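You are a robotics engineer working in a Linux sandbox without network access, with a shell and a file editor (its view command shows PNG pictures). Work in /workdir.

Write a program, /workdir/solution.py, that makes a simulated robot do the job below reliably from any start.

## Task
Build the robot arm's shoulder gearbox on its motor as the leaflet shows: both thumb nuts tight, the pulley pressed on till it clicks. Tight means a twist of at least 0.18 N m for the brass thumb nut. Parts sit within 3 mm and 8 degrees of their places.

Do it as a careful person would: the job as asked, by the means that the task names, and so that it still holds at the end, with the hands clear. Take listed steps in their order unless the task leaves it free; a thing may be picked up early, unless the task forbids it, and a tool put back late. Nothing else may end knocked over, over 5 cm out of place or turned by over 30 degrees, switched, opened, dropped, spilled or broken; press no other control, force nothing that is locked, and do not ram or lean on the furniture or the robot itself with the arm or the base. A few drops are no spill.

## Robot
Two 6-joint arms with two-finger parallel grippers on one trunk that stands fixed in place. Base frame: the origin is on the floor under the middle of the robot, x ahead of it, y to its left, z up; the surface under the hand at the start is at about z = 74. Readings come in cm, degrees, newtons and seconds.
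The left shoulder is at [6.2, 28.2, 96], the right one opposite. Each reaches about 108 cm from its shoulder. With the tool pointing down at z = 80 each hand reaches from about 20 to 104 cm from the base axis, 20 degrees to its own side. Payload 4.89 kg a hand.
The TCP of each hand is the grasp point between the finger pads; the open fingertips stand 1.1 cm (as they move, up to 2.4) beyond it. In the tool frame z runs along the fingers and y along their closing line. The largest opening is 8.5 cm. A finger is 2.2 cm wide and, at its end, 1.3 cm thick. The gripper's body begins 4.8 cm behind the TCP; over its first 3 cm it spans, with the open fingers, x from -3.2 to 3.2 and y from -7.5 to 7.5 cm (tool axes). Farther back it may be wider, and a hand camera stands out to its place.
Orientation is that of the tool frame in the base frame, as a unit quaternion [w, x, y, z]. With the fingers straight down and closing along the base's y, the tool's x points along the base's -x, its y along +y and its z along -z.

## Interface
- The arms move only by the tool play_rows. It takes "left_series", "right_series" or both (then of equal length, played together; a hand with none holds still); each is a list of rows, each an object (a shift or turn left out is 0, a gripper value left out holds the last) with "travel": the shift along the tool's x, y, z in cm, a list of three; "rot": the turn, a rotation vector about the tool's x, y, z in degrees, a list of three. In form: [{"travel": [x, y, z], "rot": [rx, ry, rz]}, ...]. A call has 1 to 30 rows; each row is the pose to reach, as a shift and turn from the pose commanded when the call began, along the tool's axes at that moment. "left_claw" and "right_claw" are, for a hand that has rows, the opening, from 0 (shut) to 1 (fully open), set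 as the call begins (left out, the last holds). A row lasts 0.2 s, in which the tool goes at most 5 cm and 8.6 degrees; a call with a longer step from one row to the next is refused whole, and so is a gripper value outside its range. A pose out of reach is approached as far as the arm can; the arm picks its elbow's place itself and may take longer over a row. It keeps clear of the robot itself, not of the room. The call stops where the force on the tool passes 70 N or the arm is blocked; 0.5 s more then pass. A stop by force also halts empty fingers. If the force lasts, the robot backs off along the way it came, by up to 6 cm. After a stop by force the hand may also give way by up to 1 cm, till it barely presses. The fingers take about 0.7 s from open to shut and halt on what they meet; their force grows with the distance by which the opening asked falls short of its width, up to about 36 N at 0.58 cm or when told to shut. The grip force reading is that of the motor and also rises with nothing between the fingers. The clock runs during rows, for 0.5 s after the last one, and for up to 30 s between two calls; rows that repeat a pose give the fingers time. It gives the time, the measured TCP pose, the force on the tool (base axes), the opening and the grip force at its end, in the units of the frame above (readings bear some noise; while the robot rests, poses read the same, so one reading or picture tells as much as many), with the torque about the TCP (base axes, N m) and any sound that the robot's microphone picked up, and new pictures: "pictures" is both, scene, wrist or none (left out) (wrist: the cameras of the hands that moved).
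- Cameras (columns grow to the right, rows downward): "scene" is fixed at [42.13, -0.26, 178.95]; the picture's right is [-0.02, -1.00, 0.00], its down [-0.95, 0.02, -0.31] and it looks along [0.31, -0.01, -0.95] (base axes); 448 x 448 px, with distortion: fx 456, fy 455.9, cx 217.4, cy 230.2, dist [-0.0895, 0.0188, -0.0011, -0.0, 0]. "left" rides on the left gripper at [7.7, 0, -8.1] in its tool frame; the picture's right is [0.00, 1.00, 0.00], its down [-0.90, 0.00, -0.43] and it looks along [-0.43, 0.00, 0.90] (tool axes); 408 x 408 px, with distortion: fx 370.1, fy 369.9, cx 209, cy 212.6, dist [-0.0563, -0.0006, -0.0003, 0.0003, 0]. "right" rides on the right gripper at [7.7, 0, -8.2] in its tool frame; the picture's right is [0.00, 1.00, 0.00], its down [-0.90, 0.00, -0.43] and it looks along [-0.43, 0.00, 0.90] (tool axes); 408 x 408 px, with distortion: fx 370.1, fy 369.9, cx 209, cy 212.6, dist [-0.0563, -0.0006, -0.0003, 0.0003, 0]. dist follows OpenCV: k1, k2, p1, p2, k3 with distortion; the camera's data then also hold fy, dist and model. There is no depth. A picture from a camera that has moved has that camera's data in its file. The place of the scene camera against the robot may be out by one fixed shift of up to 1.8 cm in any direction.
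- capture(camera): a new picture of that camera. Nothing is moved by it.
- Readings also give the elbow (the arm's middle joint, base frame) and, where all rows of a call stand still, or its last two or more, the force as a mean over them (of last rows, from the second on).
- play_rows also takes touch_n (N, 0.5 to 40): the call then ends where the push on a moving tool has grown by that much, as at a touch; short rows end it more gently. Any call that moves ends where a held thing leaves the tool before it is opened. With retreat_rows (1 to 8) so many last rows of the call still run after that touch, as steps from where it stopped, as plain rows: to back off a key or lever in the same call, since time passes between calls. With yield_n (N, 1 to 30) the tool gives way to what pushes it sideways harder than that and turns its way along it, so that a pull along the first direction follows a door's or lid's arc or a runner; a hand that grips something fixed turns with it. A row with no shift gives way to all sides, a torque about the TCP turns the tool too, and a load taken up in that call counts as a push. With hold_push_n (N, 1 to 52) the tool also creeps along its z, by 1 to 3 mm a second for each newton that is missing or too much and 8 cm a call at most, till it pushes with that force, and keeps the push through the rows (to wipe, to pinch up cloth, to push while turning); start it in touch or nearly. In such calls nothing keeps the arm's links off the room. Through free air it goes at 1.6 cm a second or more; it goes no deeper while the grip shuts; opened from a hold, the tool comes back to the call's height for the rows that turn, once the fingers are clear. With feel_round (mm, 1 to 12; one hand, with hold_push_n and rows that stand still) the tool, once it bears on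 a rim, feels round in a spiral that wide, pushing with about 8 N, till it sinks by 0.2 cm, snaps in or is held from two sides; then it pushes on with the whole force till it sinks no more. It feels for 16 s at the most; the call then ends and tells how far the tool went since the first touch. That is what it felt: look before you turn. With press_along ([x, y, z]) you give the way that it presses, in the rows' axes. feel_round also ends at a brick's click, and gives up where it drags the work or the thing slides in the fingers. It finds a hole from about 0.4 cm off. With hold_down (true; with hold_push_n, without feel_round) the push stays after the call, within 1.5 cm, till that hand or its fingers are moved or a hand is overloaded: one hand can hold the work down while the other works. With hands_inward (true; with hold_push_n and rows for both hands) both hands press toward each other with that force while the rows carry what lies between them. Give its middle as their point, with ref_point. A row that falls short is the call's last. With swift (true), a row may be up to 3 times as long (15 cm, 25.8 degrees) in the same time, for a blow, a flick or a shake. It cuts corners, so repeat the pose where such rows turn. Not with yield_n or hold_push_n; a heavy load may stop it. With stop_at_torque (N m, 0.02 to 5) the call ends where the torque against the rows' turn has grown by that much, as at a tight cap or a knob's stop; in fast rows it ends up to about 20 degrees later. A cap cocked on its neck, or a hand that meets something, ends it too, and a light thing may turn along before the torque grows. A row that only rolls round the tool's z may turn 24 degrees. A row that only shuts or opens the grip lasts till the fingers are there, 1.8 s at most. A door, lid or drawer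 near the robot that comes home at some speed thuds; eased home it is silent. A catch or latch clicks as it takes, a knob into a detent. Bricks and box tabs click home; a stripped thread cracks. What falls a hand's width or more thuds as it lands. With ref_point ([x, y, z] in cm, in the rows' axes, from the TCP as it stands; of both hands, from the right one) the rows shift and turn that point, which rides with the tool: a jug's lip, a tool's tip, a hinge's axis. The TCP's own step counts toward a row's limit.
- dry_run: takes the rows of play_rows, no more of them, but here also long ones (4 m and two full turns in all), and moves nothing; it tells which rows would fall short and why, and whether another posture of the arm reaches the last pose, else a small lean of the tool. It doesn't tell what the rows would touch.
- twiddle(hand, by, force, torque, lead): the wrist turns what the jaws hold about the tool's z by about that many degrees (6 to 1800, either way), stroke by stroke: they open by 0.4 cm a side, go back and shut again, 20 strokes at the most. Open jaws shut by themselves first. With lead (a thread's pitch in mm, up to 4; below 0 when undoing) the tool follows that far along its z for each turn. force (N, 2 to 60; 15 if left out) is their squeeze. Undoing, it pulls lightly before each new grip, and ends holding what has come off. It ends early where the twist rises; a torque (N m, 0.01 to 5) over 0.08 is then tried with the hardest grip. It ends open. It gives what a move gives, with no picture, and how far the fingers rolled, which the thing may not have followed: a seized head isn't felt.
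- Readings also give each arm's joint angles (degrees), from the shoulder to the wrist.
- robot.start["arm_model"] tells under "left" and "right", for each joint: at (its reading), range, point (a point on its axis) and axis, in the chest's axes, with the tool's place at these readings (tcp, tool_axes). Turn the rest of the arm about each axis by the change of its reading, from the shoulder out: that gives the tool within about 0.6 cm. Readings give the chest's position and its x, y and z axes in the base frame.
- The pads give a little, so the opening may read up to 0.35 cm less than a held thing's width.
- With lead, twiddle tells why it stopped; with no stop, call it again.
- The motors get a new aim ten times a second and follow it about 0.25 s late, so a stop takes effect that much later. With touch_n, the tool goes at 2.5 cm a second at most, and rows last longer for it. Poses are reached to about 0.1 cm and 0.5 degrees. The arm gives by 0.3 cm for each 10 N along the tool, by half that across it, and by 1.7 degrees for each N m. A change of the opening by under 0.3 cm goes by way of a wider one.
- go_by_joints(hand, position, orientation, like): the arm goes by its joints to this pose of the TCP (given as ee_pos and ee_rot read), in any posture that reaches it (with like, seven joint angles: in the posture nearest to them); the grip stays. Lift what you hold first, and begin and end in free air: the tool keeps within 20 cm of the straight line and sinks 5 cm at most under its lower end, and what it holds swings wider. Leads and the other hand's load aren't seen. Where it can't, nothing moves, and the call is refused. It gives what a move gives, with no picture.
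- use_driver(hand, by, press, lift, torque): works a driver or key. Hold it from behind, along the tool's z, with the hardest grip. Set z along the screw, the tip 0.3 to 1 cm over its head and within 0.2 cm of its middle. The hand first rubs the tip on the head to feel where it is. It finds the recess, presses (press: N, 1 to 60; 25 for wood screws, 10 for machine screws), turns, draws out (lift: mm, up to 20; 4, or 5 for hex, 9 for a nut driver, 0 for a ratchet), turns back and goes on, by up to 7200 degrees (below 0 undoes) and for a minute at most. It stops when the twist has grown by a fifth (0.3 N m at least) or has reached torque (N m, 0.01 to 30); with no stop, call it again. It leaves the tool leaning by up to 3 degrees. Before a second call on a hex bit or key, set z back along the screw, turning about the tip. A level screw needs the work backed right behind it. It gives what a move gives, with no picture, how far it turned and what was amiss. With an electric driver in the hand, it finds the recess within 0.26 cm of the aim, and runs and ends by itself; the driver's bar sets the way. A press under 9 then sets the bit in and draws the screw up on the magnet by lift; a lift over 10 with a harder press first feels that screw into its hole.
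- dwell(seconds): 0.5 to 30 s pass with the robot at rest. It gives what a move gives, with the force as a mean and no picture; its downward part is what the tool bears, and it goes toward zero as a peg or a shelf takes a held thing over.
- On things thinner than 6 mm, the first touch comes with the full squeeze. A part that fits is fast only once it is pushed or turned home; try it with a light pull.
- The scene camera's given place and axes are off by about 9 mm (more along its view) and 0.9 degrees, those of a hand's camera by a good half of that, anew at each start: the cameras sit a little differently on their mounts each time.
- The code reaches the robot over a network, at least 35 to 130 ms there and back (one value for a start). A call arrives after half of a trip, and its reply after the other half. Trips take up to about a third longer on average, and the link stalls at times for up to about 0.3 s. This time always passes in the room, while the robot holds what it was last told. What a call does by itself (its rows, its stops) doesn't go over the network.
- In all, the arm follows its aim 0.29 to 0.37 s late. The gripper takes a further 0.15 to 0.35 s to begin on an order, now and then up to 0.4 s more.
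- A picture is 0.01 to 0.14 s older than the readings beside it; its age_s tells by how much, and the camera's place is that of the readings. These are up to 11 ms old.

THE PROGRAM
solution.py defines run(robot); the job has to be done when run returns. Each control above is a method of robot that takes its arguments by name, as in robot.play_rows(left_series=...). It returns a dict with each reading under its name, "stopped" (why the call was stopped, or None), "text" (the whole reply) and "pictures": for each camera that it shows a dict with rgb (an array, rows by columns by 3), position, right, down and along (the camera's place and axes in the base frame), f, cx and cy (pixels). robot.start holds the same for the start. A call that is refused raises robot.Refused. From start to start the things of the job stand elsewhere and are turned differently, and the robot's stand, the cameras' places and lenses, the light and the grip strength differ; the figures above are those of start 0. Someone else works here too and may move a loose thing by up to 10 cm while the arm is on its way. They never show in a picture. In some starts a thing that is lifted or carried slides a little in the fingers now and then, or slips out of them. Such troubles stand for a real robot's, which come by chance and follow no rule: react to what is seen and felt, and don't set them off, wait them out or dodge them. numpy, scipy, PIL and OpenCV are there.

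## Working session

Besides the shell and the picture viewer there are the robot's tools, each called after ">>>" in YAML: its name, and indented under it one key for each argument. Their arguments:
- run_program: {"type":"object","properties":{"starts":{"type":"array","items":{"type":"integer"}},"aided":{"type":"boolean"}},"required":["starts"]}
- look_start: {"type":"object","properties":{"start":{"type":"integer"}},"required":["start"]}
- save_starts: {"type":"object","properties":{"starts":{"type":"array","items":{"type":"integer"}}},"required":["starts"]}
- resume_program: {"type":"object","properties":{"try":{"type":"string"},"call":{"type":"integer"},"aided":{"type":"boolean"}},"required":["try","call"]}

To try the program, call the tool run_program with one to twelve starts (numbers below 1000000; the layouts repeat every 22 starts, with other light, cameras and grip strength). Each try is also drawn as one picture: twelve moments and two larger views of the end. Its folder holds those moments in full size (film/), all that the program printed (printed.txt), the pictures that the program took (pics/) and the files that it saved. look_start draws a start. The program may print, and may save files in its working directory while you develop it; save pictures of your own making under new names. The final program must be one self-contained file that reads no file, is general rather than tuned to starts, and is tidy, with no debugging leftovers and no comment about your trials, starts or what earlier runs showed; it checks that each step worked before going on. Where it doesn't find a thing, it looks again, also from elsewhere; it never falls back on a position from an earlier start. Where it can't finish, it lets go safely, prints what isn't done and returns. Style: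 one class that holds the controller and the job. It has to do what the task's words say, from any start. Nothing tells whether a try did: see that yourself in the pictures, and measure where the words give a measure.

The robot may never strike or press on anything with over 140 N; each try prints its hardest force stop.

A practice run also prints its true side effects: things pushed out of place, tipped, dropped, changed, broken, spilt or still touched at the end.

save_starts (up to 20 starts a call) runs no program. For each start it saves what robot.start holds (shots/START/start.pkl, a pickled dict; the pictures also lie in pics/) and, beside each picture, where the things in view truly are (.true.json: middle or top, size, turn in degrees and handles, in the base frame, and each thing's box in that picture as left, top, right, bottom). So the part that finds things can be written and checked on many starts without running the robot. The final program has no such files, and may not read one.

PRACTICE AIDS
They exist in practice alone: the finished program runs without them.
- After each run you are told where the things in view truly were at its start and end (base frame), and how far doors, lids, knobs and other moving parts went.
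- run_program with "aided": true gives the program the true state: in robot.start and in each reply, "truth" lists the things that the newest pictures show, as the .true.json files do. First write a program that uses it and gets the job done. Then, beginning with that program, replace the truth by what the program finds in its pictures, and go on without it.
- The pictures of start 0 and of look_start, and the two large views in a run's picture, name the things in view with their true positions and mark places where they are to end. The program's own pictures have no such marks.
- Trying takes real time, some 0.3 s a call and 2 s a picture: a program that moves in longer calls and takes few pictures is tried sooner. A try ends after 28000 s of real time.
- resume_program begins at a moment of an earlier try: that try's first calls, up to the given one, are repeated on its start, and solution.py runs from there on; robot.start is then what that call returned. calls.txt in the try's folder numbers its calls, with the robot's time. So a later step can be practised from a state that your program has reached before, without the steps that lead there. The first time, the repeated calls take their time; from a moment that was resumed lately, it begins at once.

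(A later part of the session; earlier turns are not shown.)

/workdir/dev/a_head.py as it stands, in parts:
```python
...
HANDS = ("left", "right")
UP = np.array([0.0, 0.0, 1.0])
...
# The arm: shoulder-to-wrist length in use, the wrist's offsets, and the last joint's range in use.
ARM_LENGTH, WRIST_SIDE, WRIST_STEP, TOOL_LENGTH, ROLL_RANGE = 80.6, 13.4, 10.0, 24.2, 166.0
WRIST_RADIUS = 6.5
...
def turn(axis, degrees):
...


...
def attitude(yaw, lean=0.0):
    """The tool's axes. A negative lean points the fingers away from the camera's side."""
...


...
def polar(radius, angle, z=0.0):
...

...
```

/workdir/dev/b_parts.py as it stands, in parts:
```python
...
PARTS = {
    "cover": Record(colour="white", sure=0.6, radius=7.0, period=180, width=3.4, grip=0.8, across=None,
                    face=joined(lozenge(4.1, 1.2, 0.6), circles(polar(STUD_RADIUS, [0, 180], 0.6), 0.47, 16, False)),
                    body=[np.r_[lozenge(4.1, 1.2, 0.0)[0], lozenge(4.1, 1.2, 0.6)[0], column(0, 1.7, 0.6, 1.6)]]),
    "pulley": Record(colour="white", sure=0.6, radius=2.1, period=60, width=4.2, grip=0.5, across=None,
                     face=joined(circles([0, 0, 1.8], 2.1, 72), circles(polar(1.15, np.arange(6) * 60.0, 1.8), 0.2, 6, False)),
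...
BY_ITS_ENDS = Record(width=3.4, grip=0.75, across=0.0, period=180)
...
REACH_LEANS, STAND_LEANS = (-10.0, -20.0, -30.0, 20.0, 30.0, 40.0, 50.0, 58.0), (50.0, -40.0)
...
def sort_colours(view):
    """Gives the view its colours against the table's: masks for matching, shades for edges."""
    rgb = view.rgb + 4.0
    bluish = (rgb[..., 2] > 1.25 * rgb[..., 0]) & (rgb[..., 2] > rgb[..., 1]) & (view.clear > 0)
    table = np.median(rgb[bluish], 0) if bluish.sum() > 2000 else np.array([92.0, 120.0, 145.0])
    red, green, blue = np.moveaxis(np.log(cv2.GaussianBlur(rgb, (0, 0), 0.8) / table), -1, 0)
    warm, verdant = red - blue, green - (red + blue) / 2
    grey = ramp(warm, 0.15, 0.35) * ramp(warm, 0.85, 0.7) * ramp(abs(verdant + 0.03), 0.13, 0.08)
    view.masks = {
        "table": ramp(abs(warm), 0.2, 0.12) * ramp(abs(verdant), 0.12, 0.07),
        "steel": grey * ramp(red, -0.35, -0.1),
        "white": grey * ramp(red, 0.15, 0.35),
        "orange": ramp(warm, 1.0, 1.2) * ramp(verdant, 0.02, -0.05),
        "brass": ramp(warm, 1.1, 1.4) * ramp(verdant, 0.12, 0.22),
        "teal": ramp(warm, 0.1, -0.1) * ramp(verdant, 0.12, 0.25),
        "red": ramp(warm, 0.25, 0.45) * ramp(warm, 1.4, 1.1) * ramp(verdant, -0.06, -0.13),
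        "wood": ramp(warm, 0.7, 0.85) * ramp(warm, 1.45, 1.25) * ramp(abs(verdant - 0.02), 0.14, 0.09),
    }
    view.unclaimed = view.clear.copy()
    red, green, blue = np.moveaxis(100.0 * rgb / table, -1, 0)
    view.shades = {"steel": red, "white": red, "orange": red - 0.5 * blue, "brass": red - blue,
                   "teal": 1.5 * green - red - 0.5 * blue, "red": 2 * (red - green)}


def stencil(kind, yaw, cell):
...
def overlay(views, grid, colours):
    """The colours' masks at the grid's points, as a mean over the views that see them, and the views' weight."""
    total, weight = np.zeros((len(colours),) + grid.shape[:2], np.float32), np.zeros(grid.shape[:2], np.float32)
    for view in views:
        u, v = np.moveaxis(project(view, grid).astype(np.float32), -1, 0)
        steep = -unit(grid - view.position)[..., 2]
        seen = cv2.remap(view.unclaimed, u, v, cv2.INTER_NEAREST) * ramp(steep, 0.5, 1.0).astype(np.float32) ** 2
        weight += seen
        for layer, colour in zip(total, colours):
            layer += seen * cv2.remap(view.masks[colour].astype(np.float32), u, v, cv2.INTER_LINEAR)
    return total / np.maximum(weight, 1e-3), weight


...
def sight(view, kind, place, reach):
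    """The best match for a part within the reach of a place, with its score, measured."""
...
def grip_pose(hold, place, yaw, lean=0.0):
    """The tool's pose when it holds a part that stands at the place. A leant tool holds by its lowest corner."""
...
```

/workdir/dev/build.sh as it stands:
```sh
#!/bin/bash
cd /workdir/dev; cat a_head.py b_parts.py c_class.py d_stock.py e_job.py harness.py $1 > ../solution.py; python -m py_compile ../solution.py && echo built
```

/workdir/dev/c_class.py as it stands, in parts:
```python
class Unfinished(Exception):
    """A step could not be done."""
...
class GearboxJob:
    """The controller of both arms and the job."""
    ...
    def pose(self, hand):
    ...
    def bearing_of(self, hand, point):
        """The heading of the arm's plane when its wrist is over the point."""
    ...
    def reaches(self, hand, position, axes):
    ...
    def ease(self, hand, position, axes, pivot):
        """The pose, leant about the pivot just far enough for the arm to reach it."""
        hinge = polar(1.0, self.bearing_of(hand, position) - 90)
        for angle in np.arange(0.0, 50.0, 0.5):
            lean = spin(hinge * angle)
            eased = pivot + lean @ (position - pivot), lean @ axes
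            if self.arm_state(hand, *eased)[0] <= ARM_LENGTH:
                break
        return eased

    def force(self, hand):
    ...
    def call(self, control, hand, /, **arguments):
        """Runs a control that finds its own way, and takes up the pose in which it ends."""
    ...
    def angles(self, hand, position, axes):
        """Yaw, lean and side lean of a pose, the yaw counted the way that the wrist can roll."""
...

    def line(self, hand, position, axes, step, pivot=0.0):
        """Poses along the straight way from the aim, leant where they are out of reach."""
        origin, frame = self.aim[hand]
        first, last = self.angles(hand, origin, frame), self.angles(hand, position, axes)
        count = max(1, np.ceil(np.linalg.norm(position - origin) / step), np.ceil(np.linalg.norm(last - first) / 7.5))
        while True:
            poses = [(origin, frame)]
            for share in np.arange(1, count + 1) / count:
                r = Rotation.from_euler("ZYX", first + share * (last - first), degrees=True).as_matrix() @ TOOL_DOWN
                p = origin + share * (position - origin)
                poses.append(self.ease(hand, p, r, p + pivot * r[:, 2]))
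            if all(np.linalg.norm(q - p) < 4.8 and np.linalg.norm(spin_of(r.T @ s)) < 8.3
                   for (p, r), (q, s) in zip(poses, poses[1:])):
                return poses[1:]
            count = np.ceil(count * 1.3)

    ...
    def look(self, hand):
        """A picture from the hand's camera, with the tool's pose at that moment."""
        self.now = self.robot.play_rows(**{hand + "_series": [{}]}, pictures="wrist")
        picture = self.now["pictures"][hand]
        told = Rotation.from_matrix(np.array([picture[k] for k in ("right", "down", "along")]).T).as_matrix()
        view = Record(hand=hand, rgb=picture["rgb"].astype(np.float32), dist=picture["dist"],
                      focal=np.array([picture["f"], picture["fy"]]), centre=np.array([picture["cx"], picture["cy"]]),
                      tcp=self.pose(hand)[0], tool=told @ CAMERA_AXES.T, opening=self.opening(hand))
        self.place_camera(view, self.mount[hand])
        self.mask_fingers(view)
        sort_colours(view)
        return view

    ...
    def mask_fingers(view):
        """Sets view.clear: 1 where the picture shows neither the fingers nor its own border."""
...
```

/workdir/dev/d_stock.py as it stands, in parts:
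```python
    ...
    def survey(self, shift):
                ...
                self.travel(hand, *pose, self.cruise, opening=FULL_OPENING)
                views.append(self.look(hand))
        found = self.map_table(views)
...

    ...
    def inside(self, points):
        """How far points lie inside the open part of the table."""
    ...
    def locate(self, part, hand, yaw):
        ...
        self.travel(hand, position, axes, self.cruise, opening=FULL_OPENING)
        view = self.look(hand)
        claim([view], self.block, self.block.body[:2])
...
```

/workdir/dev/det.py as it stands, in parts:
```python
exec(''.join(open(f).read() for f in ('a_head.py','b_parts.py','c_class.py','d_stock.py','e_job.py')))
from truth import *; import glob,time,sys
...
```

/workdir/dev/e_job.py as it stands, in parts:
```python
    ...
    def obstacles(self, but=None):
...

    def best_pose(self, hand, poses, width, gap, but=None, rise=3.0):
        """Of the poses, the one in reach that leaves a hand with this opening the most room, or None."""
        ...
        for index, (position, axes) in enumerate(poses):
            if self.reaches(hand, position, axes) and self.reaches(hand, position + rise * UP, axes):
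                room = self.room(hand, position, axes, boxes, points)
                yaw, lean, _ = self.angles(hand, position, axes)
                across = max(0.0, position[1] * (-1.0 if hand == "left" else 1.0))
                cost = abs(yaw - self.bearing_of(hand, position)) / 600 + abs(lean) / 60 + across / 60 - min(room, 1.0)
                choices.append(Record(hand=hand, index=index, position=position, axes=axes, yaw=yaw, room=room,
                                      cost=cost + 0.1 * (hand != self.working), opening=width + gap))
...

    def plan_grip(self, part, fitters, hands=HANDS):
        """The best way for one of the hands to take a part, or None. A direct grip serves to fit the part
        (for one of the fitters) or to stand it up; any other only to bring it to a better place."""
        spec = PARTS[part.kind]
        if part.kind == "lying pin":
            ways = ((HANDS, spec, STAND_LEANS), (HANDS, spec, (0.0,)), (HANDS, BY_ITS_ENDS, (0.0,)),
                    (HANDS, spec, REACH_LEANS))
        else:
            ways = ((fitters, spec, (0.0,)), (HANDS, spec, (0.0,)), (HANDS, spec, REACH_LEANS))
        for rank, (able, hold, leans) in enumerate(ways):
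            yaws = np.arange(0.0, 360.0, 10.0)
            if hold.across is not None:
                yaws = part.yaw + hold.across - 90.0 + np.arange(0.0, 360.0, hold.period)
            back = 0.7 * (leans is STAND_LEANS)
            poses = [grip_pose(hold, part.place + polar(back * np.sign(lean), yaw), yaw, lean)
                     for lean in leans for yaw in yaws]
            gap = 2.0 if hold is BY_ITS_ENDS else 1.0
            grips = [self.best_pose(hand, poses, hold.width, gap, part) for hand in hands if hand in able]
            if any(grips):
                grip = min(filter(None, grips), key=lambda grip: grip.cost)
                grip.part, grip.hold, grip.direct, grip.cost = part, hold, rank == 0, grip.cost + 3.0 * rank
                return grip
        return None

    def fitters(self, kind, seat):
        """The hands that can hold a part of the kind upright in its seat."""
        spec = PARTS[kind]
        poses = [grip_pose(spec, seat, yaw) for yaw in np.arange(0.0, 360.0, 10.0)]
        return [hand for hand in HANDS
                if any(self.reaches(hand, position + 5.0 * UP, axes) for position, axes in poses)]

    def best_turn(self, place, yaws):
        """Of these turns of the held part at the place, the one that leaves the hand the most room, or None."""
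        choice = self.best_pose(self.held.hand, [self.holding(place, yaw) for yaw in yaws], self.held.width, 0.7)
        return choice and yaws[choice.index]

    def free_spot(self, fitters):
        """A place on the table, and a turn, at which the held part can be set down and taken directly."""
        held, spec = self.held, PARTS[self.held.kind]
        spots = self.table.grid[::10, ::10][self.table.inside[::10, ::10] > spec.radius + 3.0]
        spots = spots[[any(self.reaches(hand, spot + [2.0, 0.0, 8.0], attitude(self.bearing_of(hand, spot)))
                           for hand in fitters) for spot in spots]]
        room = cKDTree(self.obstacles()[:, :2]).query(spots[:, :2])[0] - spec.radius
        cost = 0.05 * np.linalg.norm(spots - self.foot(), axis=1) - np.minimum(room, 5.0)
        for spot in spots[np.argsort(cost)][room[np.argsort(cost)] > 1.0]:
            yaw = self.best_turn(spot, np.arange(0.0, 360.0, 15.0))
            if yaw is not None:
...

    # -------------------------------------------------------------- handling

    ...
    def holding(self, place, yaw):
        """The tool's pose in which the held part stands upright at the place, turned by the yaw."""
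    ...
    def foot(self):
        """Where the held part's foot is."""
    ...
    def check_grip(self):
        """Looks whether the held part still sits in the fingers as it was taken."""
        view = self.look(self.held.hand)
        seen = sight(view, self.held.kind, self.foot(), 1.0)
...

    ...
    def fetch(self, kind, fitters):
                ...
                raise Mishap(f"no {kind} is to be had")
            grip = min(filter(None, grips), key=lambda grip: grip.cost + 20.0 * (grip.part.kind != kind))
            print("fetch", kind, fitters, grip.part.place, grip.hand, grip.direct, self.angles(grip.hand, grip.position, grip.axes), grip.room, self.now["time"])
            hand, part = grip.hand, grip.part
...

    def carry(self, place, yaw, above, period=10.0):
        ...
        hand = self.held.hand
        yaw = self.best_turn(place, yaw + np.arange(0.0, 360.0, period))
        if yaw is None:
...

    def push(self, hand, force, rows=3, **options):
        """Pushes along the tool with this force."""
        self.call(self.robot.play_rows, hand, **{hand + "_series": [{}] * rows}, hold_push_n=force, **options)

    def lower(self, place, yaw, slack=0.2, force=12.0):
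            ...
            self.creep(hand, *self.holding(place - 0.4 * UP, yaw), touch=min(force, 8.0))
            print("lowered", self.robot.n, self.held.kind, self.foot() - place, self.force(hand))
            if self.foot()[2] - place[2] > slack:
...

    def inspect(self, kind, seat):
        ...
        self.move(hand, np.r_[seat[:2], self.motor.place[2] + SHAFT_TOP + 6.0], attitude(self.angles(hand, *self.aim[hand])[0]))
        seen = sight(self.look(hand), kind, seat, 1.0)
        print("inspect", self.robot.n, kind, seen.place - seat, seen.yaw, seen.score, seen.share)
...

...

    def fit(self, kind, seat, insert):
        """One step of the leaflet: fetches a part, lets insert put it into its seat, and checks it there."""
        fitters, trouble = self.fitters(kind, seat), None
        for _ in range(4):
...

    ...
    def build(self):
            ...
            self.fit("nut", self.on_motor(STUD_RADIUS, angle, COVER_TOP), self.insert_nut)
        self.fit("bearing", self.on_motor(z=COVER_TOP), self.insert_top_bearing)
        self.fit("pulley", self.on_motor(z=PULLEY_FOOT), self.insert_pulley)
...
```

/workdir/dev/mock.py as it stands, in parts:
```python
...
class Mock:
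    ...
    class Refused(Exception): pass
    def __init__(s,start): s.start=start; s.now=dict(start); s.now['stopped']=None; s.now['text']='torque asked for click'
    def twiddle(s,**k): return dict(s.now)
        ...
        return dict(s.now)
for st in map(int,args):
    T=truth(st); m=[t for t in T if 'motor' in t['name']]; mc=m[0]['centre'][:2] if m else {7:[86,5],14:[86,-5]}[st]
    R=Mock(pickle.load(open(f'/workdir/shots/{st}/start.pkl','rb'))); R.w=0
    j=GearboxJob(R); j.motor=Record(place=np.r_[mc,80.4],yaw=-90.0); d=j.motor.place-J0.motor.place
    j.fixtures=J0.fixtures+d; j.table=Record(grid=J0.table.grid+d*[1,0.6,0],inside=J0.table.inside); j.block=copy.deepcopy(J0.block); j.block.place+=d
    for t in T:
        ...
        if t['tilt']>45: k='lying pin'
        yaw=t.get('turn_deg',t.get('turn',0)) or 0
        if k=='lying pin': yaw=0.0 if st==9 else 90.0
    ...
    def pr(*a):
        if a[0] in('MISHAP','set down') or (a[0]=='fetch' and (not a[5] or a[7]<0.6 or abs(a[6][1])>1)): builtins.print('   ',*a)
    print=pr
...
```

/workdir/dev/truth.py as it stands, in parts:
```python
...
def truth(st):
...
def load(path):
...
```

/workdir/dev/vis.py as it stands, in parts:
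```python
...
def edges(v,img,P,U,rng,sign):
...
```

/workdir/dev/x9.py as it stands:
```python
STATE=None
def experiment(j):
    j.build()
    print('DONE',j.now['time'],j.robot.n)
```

```bash
cd /workdir/dev && python - <<'E'
p='a_head.py'; s=open(p).read()
s=s.replace("= 80.6, 13.4","= 81.0, 13.4")
open(p,'w').write(s)
p='c_class.py'; s=open(p).read()
s=s.replace('''    def line(self, hand, position, axes, step, pivot=0.0):
        """Poses along the straight way from the aim, leant where they are out of reach."""
        origin, frame = self.aim[hand]
''','''    def line(self, hand, position, axes, step):
        """Poses along the straight way from the aim, leant about the held part's foot where they are out of reach."""
        origin, frame = self.aim[hand]
        pivot = self.held.offset if self.held and self.held.hand == hand else np.zeros(3)
''')
s=s.replace("p + pivot * r[:, 2]","p + r @ pivot")
s=s.replace("np.arange(0.0, 50.0, 0.5):\n            lean = spin","np.arange(0.0, 50.0, 0.25):\n            lean = spin")
open(p,'w').write(s)
p='e_job.py'; s=open(p).read()
s=s.replace("but=None, rise=3.0):","but=None, rise=4.0):")
s=s.replace("ways = ((fitters, spec, (0.0,)),","ways = ((fitters.hands, spec, (fitters.lean,)),")
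s=s[:s.index("    def fitters(")]+'''    def fitters(self, kind, seat):
        """The hands that can hold a part of the kind in its seat, and the lean that they need for it."""
        for lean, rise in ((0.0, 7.0), (0.0, 1.0), (-10.0, 4.0), (-20.0, 4.0)):
            poses = {hand: grip_pose(PARTS[kind], seat + rise * UP, self.bearing_of(hand, seat), lean) for hand in HANDS}
            hands = [hand for hand in HANDS if self.reaches(hand, *poses[hand])]
            if hands:
                return Record(hands=hands, lean=lean)
        raise Unfinished(f"the seat of the {kind} is out of reach")

    def best_turn(self, place, yaws, rise):
        """Of these turns of the held part at the place, the one that leaves the hand the most room, or None."""
        poses = [self.holding(place, yaw) for yaw in yaws]
        choice = self.best_pose(self.held.hand, poses, self.held.width, 0.7, rise=rise)
        return choice and yaws[choice.index]

'''+s[s.index("    def free_spot("):]
s=s.replace('''        spots = spots[[any(self.reaches(hand, spot + [2.0, 0.0, 8.0], attitude(self.bearing_of(hand, spot)))
                           for hand in fitters) for spot in spots]]''','''        spots = spots[[any(self.reaches(hand, spot + [2.0, 0.0, 8.0], attitude(self.bearing_of(hand, spot)))
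                           for hand in fitters.hands) for spot in spots]]''')
s=s.replace('''        cost = 0.05 * np.linalg.norm(spots - self.foot(), axis=1) - np.minimum(room, 5.0)''','''        cost = 0.03 * cdist(spots, [self.foot(), self.motor.place]).sum(1) - np.minimum(room, 5.0)''')
s=s.replace("np.arange(0.0, 360.0, 15.0))","np.arange(0.0, 360.0, 15.0), 4.0)")
s=s.replace("yaw + np.arange(0.0, 360.0, period))","yaw + np.arange(0.0, 360.0, period), 0.0)")
s=s.replace('''        """Pushes along the tool with this force."""
        self.call(self.robot.play_rows, hand, **{hand + "_series": [{}] * rows}, hold_push_n=force, **options)''','''        """Pushes straight down with this force."""
        self.call(self.robot.play_rows, hand, **{hand + "_series": [{}] * rows}, hold_push_n=force,
                  press_along=(-self.aim[hand][1][2]).tolist(), **options)''')
s=s.replace('print("lowered", self.robot.n, self.held.kind, self.foot() - place, self.force(hand))','print("lowered", self.robot.n, self.held.kind, self.foot() - place, self.force(hand), self.angles(hand, *self.pose(hand)), self.now[hand + "_joint angles"][3])')
open(p,'w').write(s)
p='mock.py'; s=open(p).read()
s=s.replace("yaw=t.get('turn_deg',t.get('turn',0)) or 0","yaw=t['yaw']").replace("s.now['text']=","s.now['left_joint angles']=s.now['right_joint angles']=[0]*7; s.now['text']=")
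s=s.replace("for st in map(int,args):\n    T=truth(st); m=[t for t in T if 'motor' in t['name']]; mc=m[0]['centre'][:2] if m else {7:[86,5],14:[86,-5]}[st]","for st in map(int,args):\n    far=st>=100; st%=100; T=truth(st); m=[t for t in T if 'motor' in t['name']]; mc=m[0]['centre'][:2] if m else {7:[86,5],14:[86,-5]}[st]\n    if far:\n        for t in T: t['centre'][0]+=5\n        mc=[86,0]")
open(p,'w').write(s)
E
python mock.py 7 10 14 15 16 106 113 2>&1 | cut -c1-200
```

```text
layout 7 [86, 5]
    fetch pin namespace(hands=['left', 'right'], lean=-10.0) [ 72.3 -17.3  74. ] right True [ 10. -10.  -0.] 3.9904940037964503 139.4
    fetch pin namespace(hands=['left'], lean=0.0) [ 86.5 -10.8  74. ] right False [10.  0.  0.] 1.7455361918470018 207.1999999999998
    set down 175 pin [71.   -6.   73.97] [ 0.   0.  -0.8] [12.  0.  0.]
    fetch pin namespace(hands=['left', 'right'], lean=0.0) [85.4 -3.9 74. ] right True [80.  0.  0.] 0.48352164331707165 271.7999999999996
    fetch cover namespace(hands=['left'], lean=0.0) [106.7  37.1  74. ] left False [ 10. -30.   0.] 1.1904562220855053 340.5999999999994
    set down 266 cover [93.5  25.5  73.97] [ 0.   0.  -0.8] [  4. -30.   0.]
    fetch nut namespace(hands=['left'], lean=0.0) [99.7  5.4 74. ] left False [110.  58.  -0.] 1.0277208206843493 425.3999999999992
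    set down 332 nut [92.   19.5  73.97] [ 0.   0.  -0.8] [86. 58.  0.]
    fetch pulley namespace(hands=['left'], lean=0.0) [100.2  -7.8  74. ] right False [ 10. -30.   0.] 3.313796714163036 516.199999999999
    set down 401 pulley [72.5   0.   73.97] [ 0.  -0.  -0.8] [ 22. -30.   0.]
   time 606 444 22
layout 10 [86.0, 5.0]
    fetch pin namespace(hands=['left', 'right'], lean=-10.0) [ 75.7 -26.7  74. ] right True [ -0. -10.   0.] 5.836262004493392 136.00000000000006
    fetch pin namespace(hands=['left'], lean=0.0) [ 87.5 -10.1  74. ] right False [10.  0.  0.] 1.2298189424053856 203.59999999999985
    set down 175 pin [74.    4.5  73.97] [ 0.   0.  -0.8] [27.  0.  0.]
    fetch pin namespace(hands=['left', 'right'], lean=0.0) [ 99.7 -16.4  74. ] right False [ 10. -20.   0.] 5.5876972521172945 267.7999999999997
    set down 219 pin [89.   -9.   73.97] [ 0.   0.  -0.8] [ 29. -20.  -0.]
    fetch nut namespace(hands=['left'], lean=0.0) [96.6 12.  74. ] left False [-80. -20.  -0.] 1.283762222866138 417.3999999999992
    set down 330 nut [92.   19.5  73.97] [ 0.   0.  -0.8] [  6. -20.  -0.]
    fetch pulley namespace(hands=['left'], lean=0.0) [ 90.4 -29.7  74. ] right False [0. 0. 0.] 4.1557896042235 507.1999999999988
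    set down 399 pulley [72.5  -1.5  73.97] [ 0.   0.  -0.8] [17.  0.  0.]
   time 596 442 20
layout 14 [86, -5]
    fetch bearing namespace(hands=['right'], lean=0.0) [92.8 27.9 74. ] left False [0. 0. 0.] 4.05113636363636 0.0
    set down 16 bearing [74.    6.   73.97] [ 0.   0.  -0.8] [-16.   0.   0.]
    fetch pin namespace(hands=['right'], lean=-10.0) [72.8 -0.5 74. ] right True [ 40. -10.   0.] 0.9999320794762726 195.19999999999982
    fetch pin namespace(hands=['right'], lean=0.0) [ 97.6 -10.1  74. ] right False [ 30. -20.   0.] 1.2239532718817219 249.99999999999963
    set down 215 pin [ 92.   -19.5   73.97] [ 0.   0.  -0.8] [ -1. -20.  -0.]
    fetch cover namespace(hands=['right'], lean=0.0) [84.  13.5 74. ] left False [-10.   0.   0.] 3.978566587924804 325.9999999999993
   UNFINISHED there is no free spot for the cover
   time 342 270 18
layout 15 [86.0, 5.0]
    fetch pin namespace(hands=['left', 'right'], lean=-10.0) [ 83.2 -29.   74. ] right True [ -0. -10.   0.] 5.836262004493392 135.00000000000009
    fetch pin namespace(hands=['left'], lean=0.0) [ 89.5 -10.6  74. ] right False [10.  0.  0.] 2.0762164488533723 168.4
    set down 149 pin [74.   -1.5  73.97] [ 0.   0.  -0.8] [22.  0.  0.]
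    fetch pin namespace(hands=['left'], lean=0.0) [ 95.  -16.7  74. ] right False [ 10. -10.  -0.] 5.836262004493392 224.59999999999982
    set down 193 pin [74.   -1.5  73.97] [ 0.   0.  -0.8] [ 16. -10.   0.]
    fetch pin namespace(hands=['left', 'right'], lean=0.0) [99.1 10.7 74. ] left False [-20. -20.   0.] 1.7793777937142496 289.3999999999997
    set down 237 pin [84.5  19.5  73.97] [ 0.   0.  -0.8] [ -8. -20.   0.]
    fetch nut namespace(hands=['left'], lean=0.0) [ 91.8 -26.3  74. ] right False [0. 0. 0.] 3.984648203592812 423.3999999999991
    set down 344 nut [74.   -1.5  73.97] [ 0.   0.  -0.8] [16.  0.  0.]
    fetch pulley namespace(hands=['left'], lean=0.0) [109.3 -16.8  74. ] right False [-150.   50.    0.] 2.364872288811412 513.7999999999989
    set down 415 pulley [72.5  -1.5  73.97] [ 0.  -0.  -0.8] [-45.  50.  -0.]
   time 606 458 25
layout 16 [86.0, 5.0]
    fetch pin namespace(hands=['left', 'right'], lean=-10.0) [ 93.4 -10.2  74. ] right True [ 10. -10.  -0.] 1.4594153337542384 138.40000000000003
    fetch pin namespace(hands=['left'], lean=0.0) [90.2 -6.9 74. ] right False [0. 0. 0.] 1.563624255148795 171.79999999999995
    set down 149 pin [74.    0.   73.97] [ 0.   0.  -0.8] [26.  0.  0.]
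    fetch pin namespace(hands=['left'], lean=0.0) [86.5 -6.8 74. ] right False [50.  0.  0.] 1.4892097698099873 227.99999999999977
    set down 193 pin [74.   -1.5  73.97] [ 0.   0.  -0.8] [21.  0.  0.]
    fetch pin namespace(hands=['left', 'right'], lean=0.0) [ 98.  -14.2  74. ] right False [ 10. -20.   0.] 5.5876972521172945 292.1999999999997
    set down 237 pin [89.   -9.   73.97] [ 0.  -0.  -0.8] [ 34. -20.   0.]
    fetch nut namespace(hands=['left'], lean=0.0) [98.5  5.6 74. ] left False [100.  50.   0.] 0.6856690257161677 441.1999999999991
    set down 348 nut [83.   19.5  73.97] [ 0.   0.  -0.8] [62. 50.  0.]
    fetch pulley namespace(hands=['left'], lean=0.0) [ 89.2 -17.5  74. ] right False [10.  0.  0.] 4.1557896042235 530.3999999999993
    set down 417 pulley [72.5  -1.5  73.97] [ 0.   0.  -0.8] [28.  0.  0.]
   time 619 460 26
layout 6 [86, 0]
    fetch pin namespace(hands=['left', 'right'], lean=-10.0) [ 92.3 -11.   74. ] right True [ 10. -10.  -0.] 1.4585419862141098 148.79999999999998
    fetch pin namespace(hands=['left', 'right'], lean=-10.0) [ 96.7 -31.6  74. ] right True [  0. -10.   0.] 2.5915972547416564 182.1999999999999
    MISHAP 147 the hand has no room at the seat of the pin
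    set down 156 pin [ 92.   -21.    73.97] [ 0.   0.  -0.8] [ 11. -10.  -0.]
    fetch pin namespace(hands=['left', 'right'], lean=-10.0) [ 82.5 -37.5  74. ] right True [-10. -10.  -0.] 5.836262004493392 207.5999999999998
    MISHAP 168 the hand has no room at the seat of the pin
    set down 177 pin [ 86.   -33.    73.97] [ 0.   0.  -0.8] [  4. -10.   0.]
    fetch pin namespace(hands=['left', 'right'], lean=-10.0) [ 86. -33.  74.] right True [  0. -10.   0.] 4.6909582825394915 232.1999999999997
    MISHAP 189 the hand has no room at the seat of the pin
    set down 198 pin [74.   -7.5  73.97] [ 0.   0.  -0.8] [ 15. -10.   0.]
    fetch pin namespace(hands=['left', 'right'], lean=-10.0) [74.  -7.5 74. ] right True [ 20. -10.   0.] 5.836262004493392 257.19999999999965
    MISHAP 210 the hand has no room at the seat of the pin
   UNFINISHED the hand has no room at the seat of the pin
   time 266 210 15
layout 13 [86, 0]
    fetch pin namespace(hands=['left'], lean=0.0) [ 88.8 -16.4  74. ] right False [10.  0.  0.] 2.7012840283841495 123.40000000000009
    set down 109 pin [74.   -7.5  73.97] [ 0.   0.  -0.8] [18.  0.  0.]
    fetch pin namespace(hands=['left', 'right'], lean=-10.0) [ 93.3 -31.9  74. ] right True [  0. -10.   0.] 1.6589097979852725 187.79999999999993
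    fetch pin namespace(hands=['left', 'right'], lean=-10.0) [ 90.  -33.4  74. ] right True [ -0. -10.   0.] 5.836262004493392 221.39999999999984
    MISHAP 169 the hand has no room at the seat of the pin
    set down 178 pin [ 89.   -13.5   73.97] [ 0.   0.  -0.8] [-18. -10.   0.]
    fetch pin namespace(hands=['left', 'right'], lean=-10.0) [ 74.1 -32.9  74. ] right True [ -0. -10.   0.] 5.836262004493392 247.19999999999973
    MISHAP 190 the hand has no room at the seat of the pin
    set down 199 pin [74.   -7.5  73.97] [ 0.   0.  -0.8] [ 11. -10.   0.]
    fetch pin namespace(hands=['left', 'right'], lean=-10.0) [74.  -7.5 74. ] right True [ 20. -10.   0.] 5.836262004493392 273.1999999999996
    MISHAP 211 the hand has no room at the seat of the pin
    set down 220 pin [74.   -3.   73.97] [ 0.   0.  -0.8] [ 20. -10.  -0.]
    fetch pin namespace(hands=['left', 'right'], lean=-10.0) [74. -3. 74.] right True [ 20. -10.   0.] 5.836262004493392 297.1999999999995
    MISHAP 232 the hand has no room at the seat of the pin
   UNFINISHED the hand has no room at the seat of the pin
   time 306 232 18
```

```bash
cd /workdir/dev && python - <<'E'
p='e_job.py'; s=open(p).read()
s=s[:s.index("    def plan_grip(")]+'''    def plan_grip(self, part, fitters, hands=HANDS):
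        """The best way for one of the hands to take a part, or None. A grip of rank 0 serves to fit the part
        or to stand it up; any other only to bring it to a better place."""
        spec = PARTS[part.kind]
        if part.kind == "lying pin":
            ways = ((HANDS, spec, STAND_LEANS), (HANDS, spec, (0.0,)), (HANDS, BY_ITS_ENDS, (0.0,)),
                    (HANDS, spec, REACH_LEANS))
        else:
            ways = ((fitters.hands, spec, (fitters.lean,)), (fitters.hands, spec, (0.0, -10.0, -20.0)),
                    (HANDS, spec, (0.0,)), (HANDS, spec, REACH_LEANS))
        for rank, (able, hold, leans) in enumerate(ways):
            yaws = np.arange(0.0, 360.0, 10.0)
            if hold.across is not None:
                yaws = part.yaw + hold.across - 90.0 + np.arange(0.0, 360.0, hold.period)
            back = 0.7 * (leans is STAND_LEANS)
            poses = [grip_pose(hold, part.place + polar(back * np.sign(lean), yaw), yaw, lean)
                     for lean in leans for yaw in yaws]
            gap = 2.0 if hold is BY_ITS_ENDS else 1.0
            grips = [self.best_pose(hand, poses, hold.width, gap, part) for hand in hands if hand in able]
            if any(grips):
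                grip = min(filter(None, grips), key=lambda grip: grip.cost)
                grip.part, grip.hold, grip.rank = part, hold, rank
                return grip
        return None

    def fitters(self, kind, seat):
        """The hands that can hold a part of the kind in its seat, and the lean that they need for it."""
        spec = PARTS[kind]
        for lean, rise in ((0.0, 7.0), (0.0, 1.0), (-10.0, 4.0), (-20.0, 4.0)):
            poses = [grip_pose(spec, seat, yaw, lean) for yaw in np.arange(0.0, 360.0, 10.0)]
            hands = [hand for hand in HANDS if self.best_pose(hand, poses, spec.width, 1.0, rise=rise)]
            if hands:
                return Record(hands=hands, lean=lean)
        raise Unfinished(f"the seat of the {kind} is out of reach")

    def best_turn(self, place, yaws, rise):
        """Of these turns of the held part at the place, the one that leaves the hand the most room, or None."""
        poses = [self.holding(place, yaw) for yaw in yaws]
        choice = self.best_pose(self.held.hand, poses, self.held.width, 0.7, rise=rise)
        return choice and yaws[choice.index]

    def free_spot(self, fitters):
        """A place on the table, and a turn, at which the held part can be set down for the fitters."""
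        kind, yaws = self.held.kind, np.arange(0.0, 360.0, 15.0)
        outline = np.concatenate([share * np.concatenate(PARTS[kind].body) for share in (1.0, 0.7, 0.35)])
        outlines = np.array([outline @ turn("z", yaw).T for yaw in yaws])
        others = cKDTree(self.obstacles()[:, :2])
        spots = self.table.grid[::10, ::10][self.table.inside[::10, ::10] > 4.0]
        room = others.query(spots[:, :2])[0] - PARTS[kind].radius
        spots = spots[np.argsort(0.03 * cdist(spots, [self.foot(), self.motor.place]).sum(1) - np.minimum(room, 5.0))]
        for rank in (0, 1):
            for spot in spots:
                if not any(self.reaches(hand, spot + 8.0 * UP, attitude(self.bearing_of(hand, spot), -20.0 * rank))
                           for hand in fitters.hands):
                    continue
                points = spot + outlines
                free = np.minimum(others.query(points[..., :2])[0], self.inside(points) - 1.0).min(1) > 1.0
                yaw = self.best_turn(spot, yaws[free], 4.0) if free.any() else None
                grip = yaw is not None and self.plan_grip(Record(kind=kind, place=spot, yaw=yaw), fitters)
                if grip and grip.rank <= rank:
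                    return spot, yaw
        raise Unfinished(f"there is no free spot for the {kind}")

'''+s[s.index("    # -------------------------------------------------------------- handling"):]
s=s.replace("grip.direct, self.angles","grip.rank, self.angles").replace("grip.direct","grip.rank == 0")
s=s.replace("key=lambda grip: grip.cost + 20.0 * (grip.part.kind != kind))","key=lambda grip: (grip.part.kind != kind, grip.rank, grip.cost))")
s=s.replace('''    def fit(self, kind, seat, insert):
        """One step of the leaflet: fetches a part, lets insert put it into its seat, and checks it there."""
        fitters, trouble = self.fitters(kind, seat), None''','''    def fit(self, kind, seat, insert, short=0.0):
        """One step of the leaflet: fetches a part, lets insert put it into its seat, and checks it there.
        The fingers may have to stop short of the seat."""
        fitters, trouble = self.fitters(kind, seat + short * UP), None''')
s=s.replace("self.insert_top_bearing)","self.insert_top_bearing, 0.7)")
open(p,'w').write(s)
p='mock.py'; s=open(p).read()
s=s.replace("(not a[5] or","(a[5] or").replace("builtins.print('   ',*a)","builtins.print('   ',*[(x.hands,x.lean) if isinstance(x,Record) else round(x,1) if isinstance(x,float) else x for x in a])")
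open(p,'w').write(s)
E
(python mock.py 0 1 2 3 4 5 6 7 8 9 10 106 > /tmp/a.txt 2>&1 &  python mock.py 11 12 13 14 15 16 17 18 19 20 113 > /tmp/b.txt 2>&1; wait); cat /tmp/a.txt /tmp/b.txt | grep -v "set down" | cut -c1-150
```

```text
layout 0 [81.0, 10.0]
    fetch bearing (['left'], 0.0) [95.7  7.8 74. ] left 1 [-50. -20.   0.] 1.1 360.4
    fetch pulley (['left'], 0.0) [ 93.4 -11.1  74. ] right 3 [ 10. -10.  -0.] 4.0 421.8
   time 510 396 22
layout 1 [81.0, 0.0]
    fetch disc (['left', 'right'], 0.0) [95.  13.7 74. ] left 1 [  4. -10.   0.] 3.9 30.8
    fetch pin (['left', 'right'], 0.0) [98.   0.1 74. ] right 3 [ 30. -30.   0.] 1.6 227.2
    fetch pin (['left', 'right'], 0.0) [ 74.1 -31.5  74. ] right 0 [ 90. -40.   0.] 1.3 286.8
    fetch nut (['left', 'right'], 0.0) [ 98.1 -25.8  74. ] right 1 [ -0. -10.   0.] 3.9 435.0
    fetch pulley (['left', 'right'], 0.0) [93.5 -9.8 74. ] right 1 [ 10. -10.  -0.] 2.4 530.6
   time 609 458 26
layout 2 [86.0, 15.0]
    fetch pin (['left'], 0.0) [99.7 10.9 74. ] left 1 [-40. -20.  -0.] 1.0 192.2
    fetch pin (['left'], 0.0) [ 85.1 -15.   74. ] left 1 [-30. -20.   0.] 5.6 241.2
    fetch nut (['left'], 0.0) [ 96.7 -15.2  74. ] right 3 [ 10. -10.  -0.] 3.9 369.4
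    fetch pulley (['left'], 0.0) [98.2  1.7 74. ] left 3 [-10. -30.   0.] 1.0 467.0
   time 540 432 22
layout 3 [81.0, 10.0]
    fetch disc (['left'], 0.0) [91.5  8.7 74. ] left 1 [-28. -10.   0.] 0.7 30.4
    fetch pin (['left', 'right'], 0.0) [89.8 -5.  74. ] right 1 [ 20. -10.   0.] 3.9 244.8
    fetch pulley (['left'], 0.0) [ 90.4 -19.8  74. ] right 2 [10.  0.  0.] 4.2 438.6
   time 527 416 20
layout 4 [81.0, -5.0]
    fetch pin (['left', 'right'], 0.0) [92.7 -9.3 74. ] right 1 [ 30. -10.   0.] 1.6 221.8
    fetch nut (['left', 'right'], 0.0) [91.1  1.6 74. ] left 1 [-90. -20.   0.] 1.2 361.8
   time 510 398 24
layout 5 [81.0, 0.0]
    fetch pin (['left', 'right'], 0.0) [95.5 -5.1 74. ] right 1 [ 10. -20.   0.] 1.1 233.4
    fetch bearing (['left', 'right'], 0.0) [ 79.  -11.5  74. ] right 0 [30.  0.  0.] 0.5 397.6
   time 483 378 21
layout 6 [81.0, 0.0]
    fetch rotor (['left', 'right'], 0.0) [92.2 -3.3 74. ] right 1 [ 30. -10.   0.] 1.3 250.6
   time 491 380 22
layout 7 [86, 5]
    fetch pin (['left', 'right'], -10.0) [ 72.3 -17.3  74. ] right 0 [ 10. -10.  -0.] 4.0 139.4
    fetch pin (['left'], 0.0) [ 86.5 -10.8  74. ] left 1 [-20. -20.   0.] 1.0 207.2
    fetch pin (['left', 'right'], 0.0) [85.4 -3.9 74. ] right 0 [80.  0.  0.] 0.5 258.2
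    fetch cover (['left'], 0.0) [106.7  37.1  74. ] left 3 [ 10. -30.   0.] 1.2 327.0
    fetch nut (['left'], 0.0) [99.7  5.4 74. ] left 3 [110.  58.  -0.] 1.0 412.0
    fetch pulley (['left'], 0.0) [100.2  -7.8  74. ] right 3 [ 10. -30.   0.] 3.3 502.8
   time 592 442 24
layout 8 [81.0, -5.0]
   time 453 356 19
layout 9 [86.0, 15.0]
    fetch pin (['left'], 0.0) [87.1 -1.7 74. ] left 1 [-20. -10.   0.] 2.2 137.0
    fetch pin (['left'], 0.0) [ 87.4 -11.1  74. ] left 1 [-30. -20.   0.] 4.1 185.8
    fetch pin (['left'], 0.0) [ 81.5 -16.9  74. ] left 1 [-30. -20.   0.] 5.6 235.8
    fetch pin (['left'], 0.0) [76.6  2.1 74. ] left 2 [-90.   0.   0.] 0.2 286.2
    fetch pin (['left'], 0.0) [72.5  7.5 74. ] left 0 [ 75. -40.   0.] 0.9 311.4
    fetch nut (['left'], 0.0) [98.4 20.7 74. ] left 1 [-70. -20.   0.] 1.4 424.0
    fetch nut (['left'], 0.0) [98.5  9.4 74. ] right 3 [-130.   50.    0.] 0.5 472.8
   time 621 490 23
layout 10 [86.0, 5.0]
    fetch pin (['left', 'right'], -10.0) [ 75.7 -26.7  74. ] right 0 [ -0. -10.   0.] 5.8 136.0
    fetch pin (['left'], 0.0) [ 87.5 -10.1  74. ] left 1 [-40. -20.  -0.] 1.9 203.6
    fetch pin (['left', 'right'], 0.0) [ 99.7 -16.4  74. ] right 1 [ 10. -20.   0.] 5.6 252.8
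    fetch nut (['left'], 0.0) [96.6 12.  74. ] left 1 [-80. -20.  -0.] 1.3 402.2
    fetch pulley (['left'], 0.0) [ 90.4 -29.7  74. ] right 2 [0. 0. 0.] 4.2 491.4
   time 580 440 24
layout 6 [86, 0]
    fetch pin (['left', 'right'], -10.0) [ 92.3 -11.   74. ] right 0 [ 10. -10.  -0.] 1.5 148.8
    fetch pin (['left'], -10.0) [ 82.5 -37.5  74. ] right 2 [-10.   0.   0.] 6.0 182.2
    fetch pin (['left'], -10.0) [74.  -7.5 74. ] left 0 [-30. -10.   0.] 3.7 205.6
    fetch pin (['left', 'right'], 0.0) [ 96.7 -31.6  74. ] right 1 [  0. -10.   0.] 5.8 274.0
    fetch rotor (['left', 'right'], 0.0) [97.2 -3.3 74. ] right 1 [ 30. -20.   0.] 0.4 323.4
    fetch nut (['left'], 0.0) [ 96.7 -13.1  74. ] right 3 [ 10. -10.  -0.] 3.5 440.0
    fetch bearing (['left', 'right'], -10.0) [79.6 22.4 74. ] left 0 [ -0. -10.   0.] 3.9 494.6
    fetch pulley (['left', 'right'], -10.0) [ 86.7 -14.5  74. ] right 0 [ 30. -10.   0.] 1.5 532.2
   time 591 448 31
layout 11 [81.0, 10.0]
    fetch pin (['left'], 0.0) [95.4 14.7 74. ] left 1 [-10. -10.  -0.] 2.8 166.4
    fetch pin (['left', 'right'], 0.0) [ 99.6 -10.   74. ] right 1 [ 10. -20.   0.] 5.6 248.4
    fetch nut (['left'], 0.0) [88.8 -9.6 74. ] left 1 [-20. -20.   0.] 3.6 385.0
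    fetch pulley (['left'], 0.0) [92.3  1.8 74. ] left 1 [ 30. -20.   0.] 1.0 468.4
   time 542 434 24
layout 12 [81.0, 15.0]
    fetch pin (['left'], 0.0) [92.5  5.6 74. ] left 1 [  0. -10.   0.] 1.4 140.0
    fetch pin (['left'], 0.0) [88.3 -3.2 74. ] left 1 [-20. -10.   0.] 5.8 187.8
    fetch pin (['left'], 0.0) [97.4  3.6 74. ] left 1 [-20. -20.   0.] 2.9 236.4
    fetch pin (['left'], 0.0) [ 75.4 -16.5  74. ] right 0 [ 90. -40.   0.] 1.3 286.6
    fetch nut (['left'], 0.0) [ 82.5 -17.5  74. ] left 1 [-30. -20.   0.] 3.6 433.4
   time 564 452 20
layout 13 [81.0, 0.0]
    fetch pin (['left', 'right'], 0.0) [ 93.7 -16.5  74. ] right 1 [ 10. -10.  -0.] 5.8 225.4
    fetch nut (['left', 'right'], 0.0) [92.6 -4.3 74. ] right 1 [ 90. -20.   0.] 1.2 360.2
    fetch bearing (['left', 'right'], 0.0) [ 92.6 -10.2  74. ] right 1 [ 10. -10.  -0.] 2.3 424.4
   time 538 416 24
layout 14 [86, -5]
    fetch bearing (['right'], 0.0) [92.8 27.9 74. ] left 2 [0. 0. 0.] 4.1 0.0
    fetch pin (['right'], -10.0) [72.8 -0.5 74. ] right 0 [ 40. -10.   0.] 1.0 195.2
    fetch pin (['right'], 0.0) [ 97.6 -10.1  74. ] right 1 [ 30. -20.   0.] 1.2 250.0
    fetch cover (['right'], 0.0) [84.  13.5 74. ] right 1 [ 30. -10.   0.] 3.6 326.2
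    fetch nut (['left'], 0.0) [ 71.2 -32.8  74. ] left 1 [-40. -20.  -0.] 1.0 402.2
    fetch bearing (['right'], 0.0) [101.9  -9.7  74. ] right 3 [ 40. -30.   0.] 1.3 455.8
   time 572 452 22
layout 15 [86.0, 5.0]
    fetch pin (['left', 'right'], -10.0) [ 83.2 -29.   74. ] right 0 [ -0. -10.   0.] 5.8 135.0
    fetch pin (['left'], 0.0) [99.1 10.7 74. ] left 1 [-20. -20.   0.] 1.8 168.4
    fetch pin (['left'], 0.0) [ 89.5 -10.6  74. ] left 1 [-20. -20.   0.] 1.5 224.8
    fetch pin (['left', 'right'], 0.0) [ 95.  -16.7  74. ] right 1 [ 10. -10.  -0.] 5.8 274.8
    fetch nut (['left'], 0.0) [ 91.8 -26.3  74. ] right 2 [0. 0. 0.] 4.0 422.0
    fetch pulley (['left'], 0.0) [109.3 -16.8  74. ] right 3 [-150.   50.    0.] 2.4 512.4
   time 604 458 25
layout 16 [86.0, 5.0]
    fetch pin (['left', 'right'], -10.0) [ 93.4 -10.2  74. ] right 0 [ 10. -10.  -0.] 1.5 138.4
    fetch pin (['left'], 0.0) [90.2 -6.9 74. ] left 1 [-30. -20.   0.] 1.0 171.8
    fetch pin (['left'], 0.0) [86.5 -6.8 74. ] left 1 [-50. -10.   0.] 1.1 228.4
    fetch pin (['left', 'right'], 0.0) [ 98.  -14.2  74. ] right 1 [ 10. -20.   0.] 5.6 277.2
    fetch nut (['left'], 0.0) [98.5  5.6 74. ] left 3 [100.  50.   0.] 0.7 425.6
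    fetch pulley (['left'], 0.0) [ 89.2 -17.5  74. ] right 2 [10.  0.  0.] 4.2 514.8
   time 603 458 30
layout 17 [81.0, 10.0]
    fetch pin (['left'], 0.0) [96.2  4.9 74. ] left 1 [-30. -20.   0.] 1.2 163.8
    fetch pin (['left', 'right'], 0.0) [94.5 -9.1 74. ] right 1 [ 10. -10.  -0.] 5.8 247.0
    fetch nut (['left'], 0.0) [96.2 20.2 74. ] left 1 [-10. -10.  -0.] 3.9 388.2
    fetch pulley (['left'], 0.0) [ 75.5 -26.4  74. ] left 1 [-40. -20.  -0.] 3.5 475.2
   time 550 436 24
layout 18 [81.0, 0.0]
    fetch pin (['left', 'right'], 0.0) [93.5 -8.9 74. ] right 1 [ 10. -10.  -0.] 2.9 220.2
    fetch bearing (['left', 'right'], 0.0) [ 82.8 -11.   74. ] right 0 [70.  0.  0.] 0.2 384.4
   time 472 376 22
layout 19 [86.0, 10.0]
    fetch pin (['left'], 0.0) [95.1 11.  74. ] left 1 [-10. -10.  -0.] 1.1 139.6
    fetch pin (['left'], 0.0) [96.1 15.5 74. ] left 1 [-20. -10.   0.] 1.2 188.4
    fetch pin (['left'], 0.0) [ 85.7 -18.3  74. ] right 2 [10.  0.  0.] 6.0 237.8
    fetch pin (['left'], 0.0) [96.2 -0.1 74. ] right 3 [ 20. -20.  -0.] 2.1 302.0
    fetch nut (['left'], 0.0) [ 88.5 -10.9  74. ] left 1 [-30. -20.   0.] 2.5 423.8
    fetch nut (['left'], 0.0) [101.    8.6  74. ] left 3 [110.  58.  -0.] 0.8 469.6
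    fetch pulley (['left'], 0.0) [ 93.  -16.9  74. ] right 2 [10.  0.  0.] 4.2 557.4
   time 646 496 35
layout 20 [86.0, 10.0]
    fetch pin (['left'], 0.0) [92.4 -1.3 74. ] left 1 [-10. -20.   0.] 1.8 109.6
    fetch pin (['left'], 0.0) [ 83.4 -12.2  74. ] left 1 [-30. -10.   0.] 1.6 159.6
    fetch pin (['left'], 0.0) [ 85.6 -15.4  74. ] left 1 [-30. -20.   0.] 5.6 208.6
    fetch pin (['left'], 0.0) [ 79.  -25.1  74. ] left 1 [-40. -20.  -0.] 5.6 258.4
    fetch pin (['left'], 0.0) [ 96.8 -13.4  74. ] right 3 [ 10. -10.  -0.] 5.8 309.2
    fetch nut (['left'], 0.0) [91.7 -8.8 74. ] left 1 [-20. -20.   0.] 3.5 453.2
    fetch pulley (['left'], 0.0) [ 94.5 -22.4  74. ] right 2 [0. 0. 0.] 4.2 534.8
   time 623 494 29
layout 13 [86, 0]
    fetch pin (['left'], 0.0) [ 88.8 -16.4  74. ] right 2 [10.  0.  0.] 2.7 123.4
    fetch pin (['left', 'right'], -10.0) [ 93.3 -31.9  74. ] right 0 [  0. -10.   0.] 1.7 187.8
    fetch pin (['left'], -10.0) [ 90.  -33.4  74. ] right 2 [-0.  0.  0.] 6.0 221.4
    fetch pin (['left'], -10.0) [74.  -7.5 74. ] left 0 [-30. -10.   0.] 3.7 244.6
    fetch pin (['left', 'right'], 0.0) [ 98.7 -16.5  74. ] right 1 [ 10. -20.   0.] 5.6 311.8
    fetch nut (['left'], 0.0) [97.6 -4.3 74. ] right 3 [-100.   40.    0.] 1.3 453.8
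    fetch bearing (['left', 'right'], -10.0) [ 97.6 -10.2  74. ] right 1 [ 10. -20.   0.] 1.1 521.4
    fetch bearing (['left', 'right'], -10.0) [74.  -4.5 74. ] right 0 [ 20. -10.   0.] 3.4 552.4
    fetch pulley (['left', 'right'], -10.0) [ 91.2 -22.2  74. ] right 0 [ -0. -10.   0.] 4.0 589.6
   time 643 471 34
```

```bash
cd /workdir/dev && df -h /workdir | tail -1; du -sh ../runs; free -g | head -2; ls ../runs/019_start0 ../runs/009_start1/pics | head -40; python - <<'E'
p='e_job.py'; s=open(p).read()
s=s.replace('''            if self.reaches(hand, position, axes) and self.reaches(hand, position + rise * UP, axes):
''','''            across = max(0.0, position[1] * (-1.0 if hand == "left" else 1.0))
            if across < 25.0 and self.reaches(hand, position, axes) and self.reaches(hand, position + rise * UP, axes):
''')
s=s.replace('''                across = max(0.0, position[1] * (-1.0 if hand == "left" else 1.0))
                cost''','''                cost''')
open(p,'w').write(s)
E
```

```text
/dev/vda        252G  2.0G   80G   3% /
484M	../runs
               total        used        free      shared  buff/cache   available
Mem:               3           0           3           0           0           3
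../runs/009_start1/pics:
000_left.json
000_left.png
000_right.json
000_right.png
000_scene.json
000_scene.png
004_left.json
004_left.png
009_right.json
009_right.png
013_right.json
013_right.png
017_right.json
017_right.png
020_right.json
020_right.png
023_right.json
023_right.png
027_right.json
027_right.png
030_right.json
030_right.png
034_right.json
034_right.png
037_right.json
037_right.png
040_right.json
040_right.png
046_left.json
046_left.png
049_left.json
049_left.png
053_left.json
053_left.png
056_left.json
056_left.png
059_left.json
059_left.png
063_left.json
```

```bash
cd /workdir/dev && python - <<'E'
p='c_class.py'; s=open(p).read()
s=s.replace('''        self.mask_fingers(view)
        sort_colours(view)
        return view''','''        self.mask_fingers(view)
        return view''')
s=s.replace('''        for view in views:
            self.mask_fingers(view)
        return views
''','')
open(p,'w').write(s)
p='b_parts.py'; s=open(p).read()
s=s.replace('''    """Gives the view its colours against the table's: masks for matching, shades for edges."""''','''    """The view, with its colours against the table's: masks for matching, shades for edges."""''')
s=s.replace('''"red": 2 * (red - green)}
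''','''"red": 2 * (red - green)}
    return view
''')
open(p,'w').write(s)
p='d_stock.py'; s=open(p).read()
s=s.replace("views.append(self.look(hand))","views.append(sort_colours(self.look(hand)))").replace("view = self.look(hand)","view = sort_colours(self.look(hand))")
open(p,'w').write(s)
p='e_job.py'; s=open(p).read()
s=s.replace("view = self.look(self.held.hand)","view = sort_colours(self.look(self.held.hand))").replace("sight(self.look(hand),","sight(sort_colours(self.look(hand)),")
open(p,'w').write(s)
E
cat > harness.py <<'E'


import pickle, time, builtins, traceback, os, copy
class Spy:
    def __init__(s, robot, n=0):
        s.r=robot; s.start=robot.start; s.n=n; s.Refused=robot.Refused; s.verbose=False
    def __getattr__(s, name):
        f=getattr(s.r,name)
        def call(**k):
            r=f(**k); s.n+=1
            odd={a:b for a,b in k.items() if not a.endswith('_series') and a not in ('pictures','press_along')}
            h='left' if 'left_series' in k or k.get('hand')=='left' else 'right'
            t=r.get('text','')
            if s.verbose or r.get('stopped') or name!='play_rows' or 'hold_push_n' in k or any(w in t for w in ('click','thud','sound','crack','short')):
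                extra=[l for l in t.split('\n') if not l.split(':')[0].strip().startswith(('time','left_','right_','chest','left joints','right joints'))]
                print('   #%d t=%.1f %s %s %s pos=%s F=%s T=%s w=%s |'%(s.n,r.get('time',0),name,h[0],odd,r.get(h+'_ee_pos'),r.get(h+'_force'),r.get(h+'_ft_torque'),r.get(h+'_grip_width')),' '.join(extra).replace('the force on the tool changed by as much as was asked; the commanded pose now lies on the row\'s line, as far along as the tool got','TOUCH')[:500])
            return r
        return call
def setup(robot):
    out=open('out.txt','w')
    def pr(*a): builtins.print(*[round(float(x),3) if isinstance(x,(float,np.floating)) else x for x in a],file=out,flush=True)
    globals()['print']=pr
    np.set_printoptions(precision=3,suppress=True,linewidth=200)
    j=GearboxJob(Spy(robot)); look=j.look; log=open('views.pkl','wb')
    def look2(h):
        v=look(h); c=copy.copy(v); c.n=j.robot.n; c.rgb=v.rgb.astype(np.uint8); c.clear=None
        c.state=copy.deepcopy(dict(motor=j.motor,mount=j.mount,held=j.held,foot=j.foot() if j.held else None,parts=j.parts,fitted=j.fitted,block=j.block))
        pickle.dump(c,log); log.flush(); return v
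    j.look=look2
    return j
def run(robot):
    j=setup(robot)
    try: experiment(j)
    except Exception: print(traceback.format_exc())
E
cat >> truth.py <<'E'
def views(folder):
    import numpy as np
    V=[]; f=open(folder+'/views.pkl','rb')
    while True:
        try: v=pickle.load(f)
        except EOFError: return V
        V.append(v)
E
./build.sh x9.py; (for i in $(seq 1 300); do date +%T; free -m | sed -n 2p; uptime; sleep 20; done > /tmp/mem.txt 2>&1 &)
```

```text
built
```

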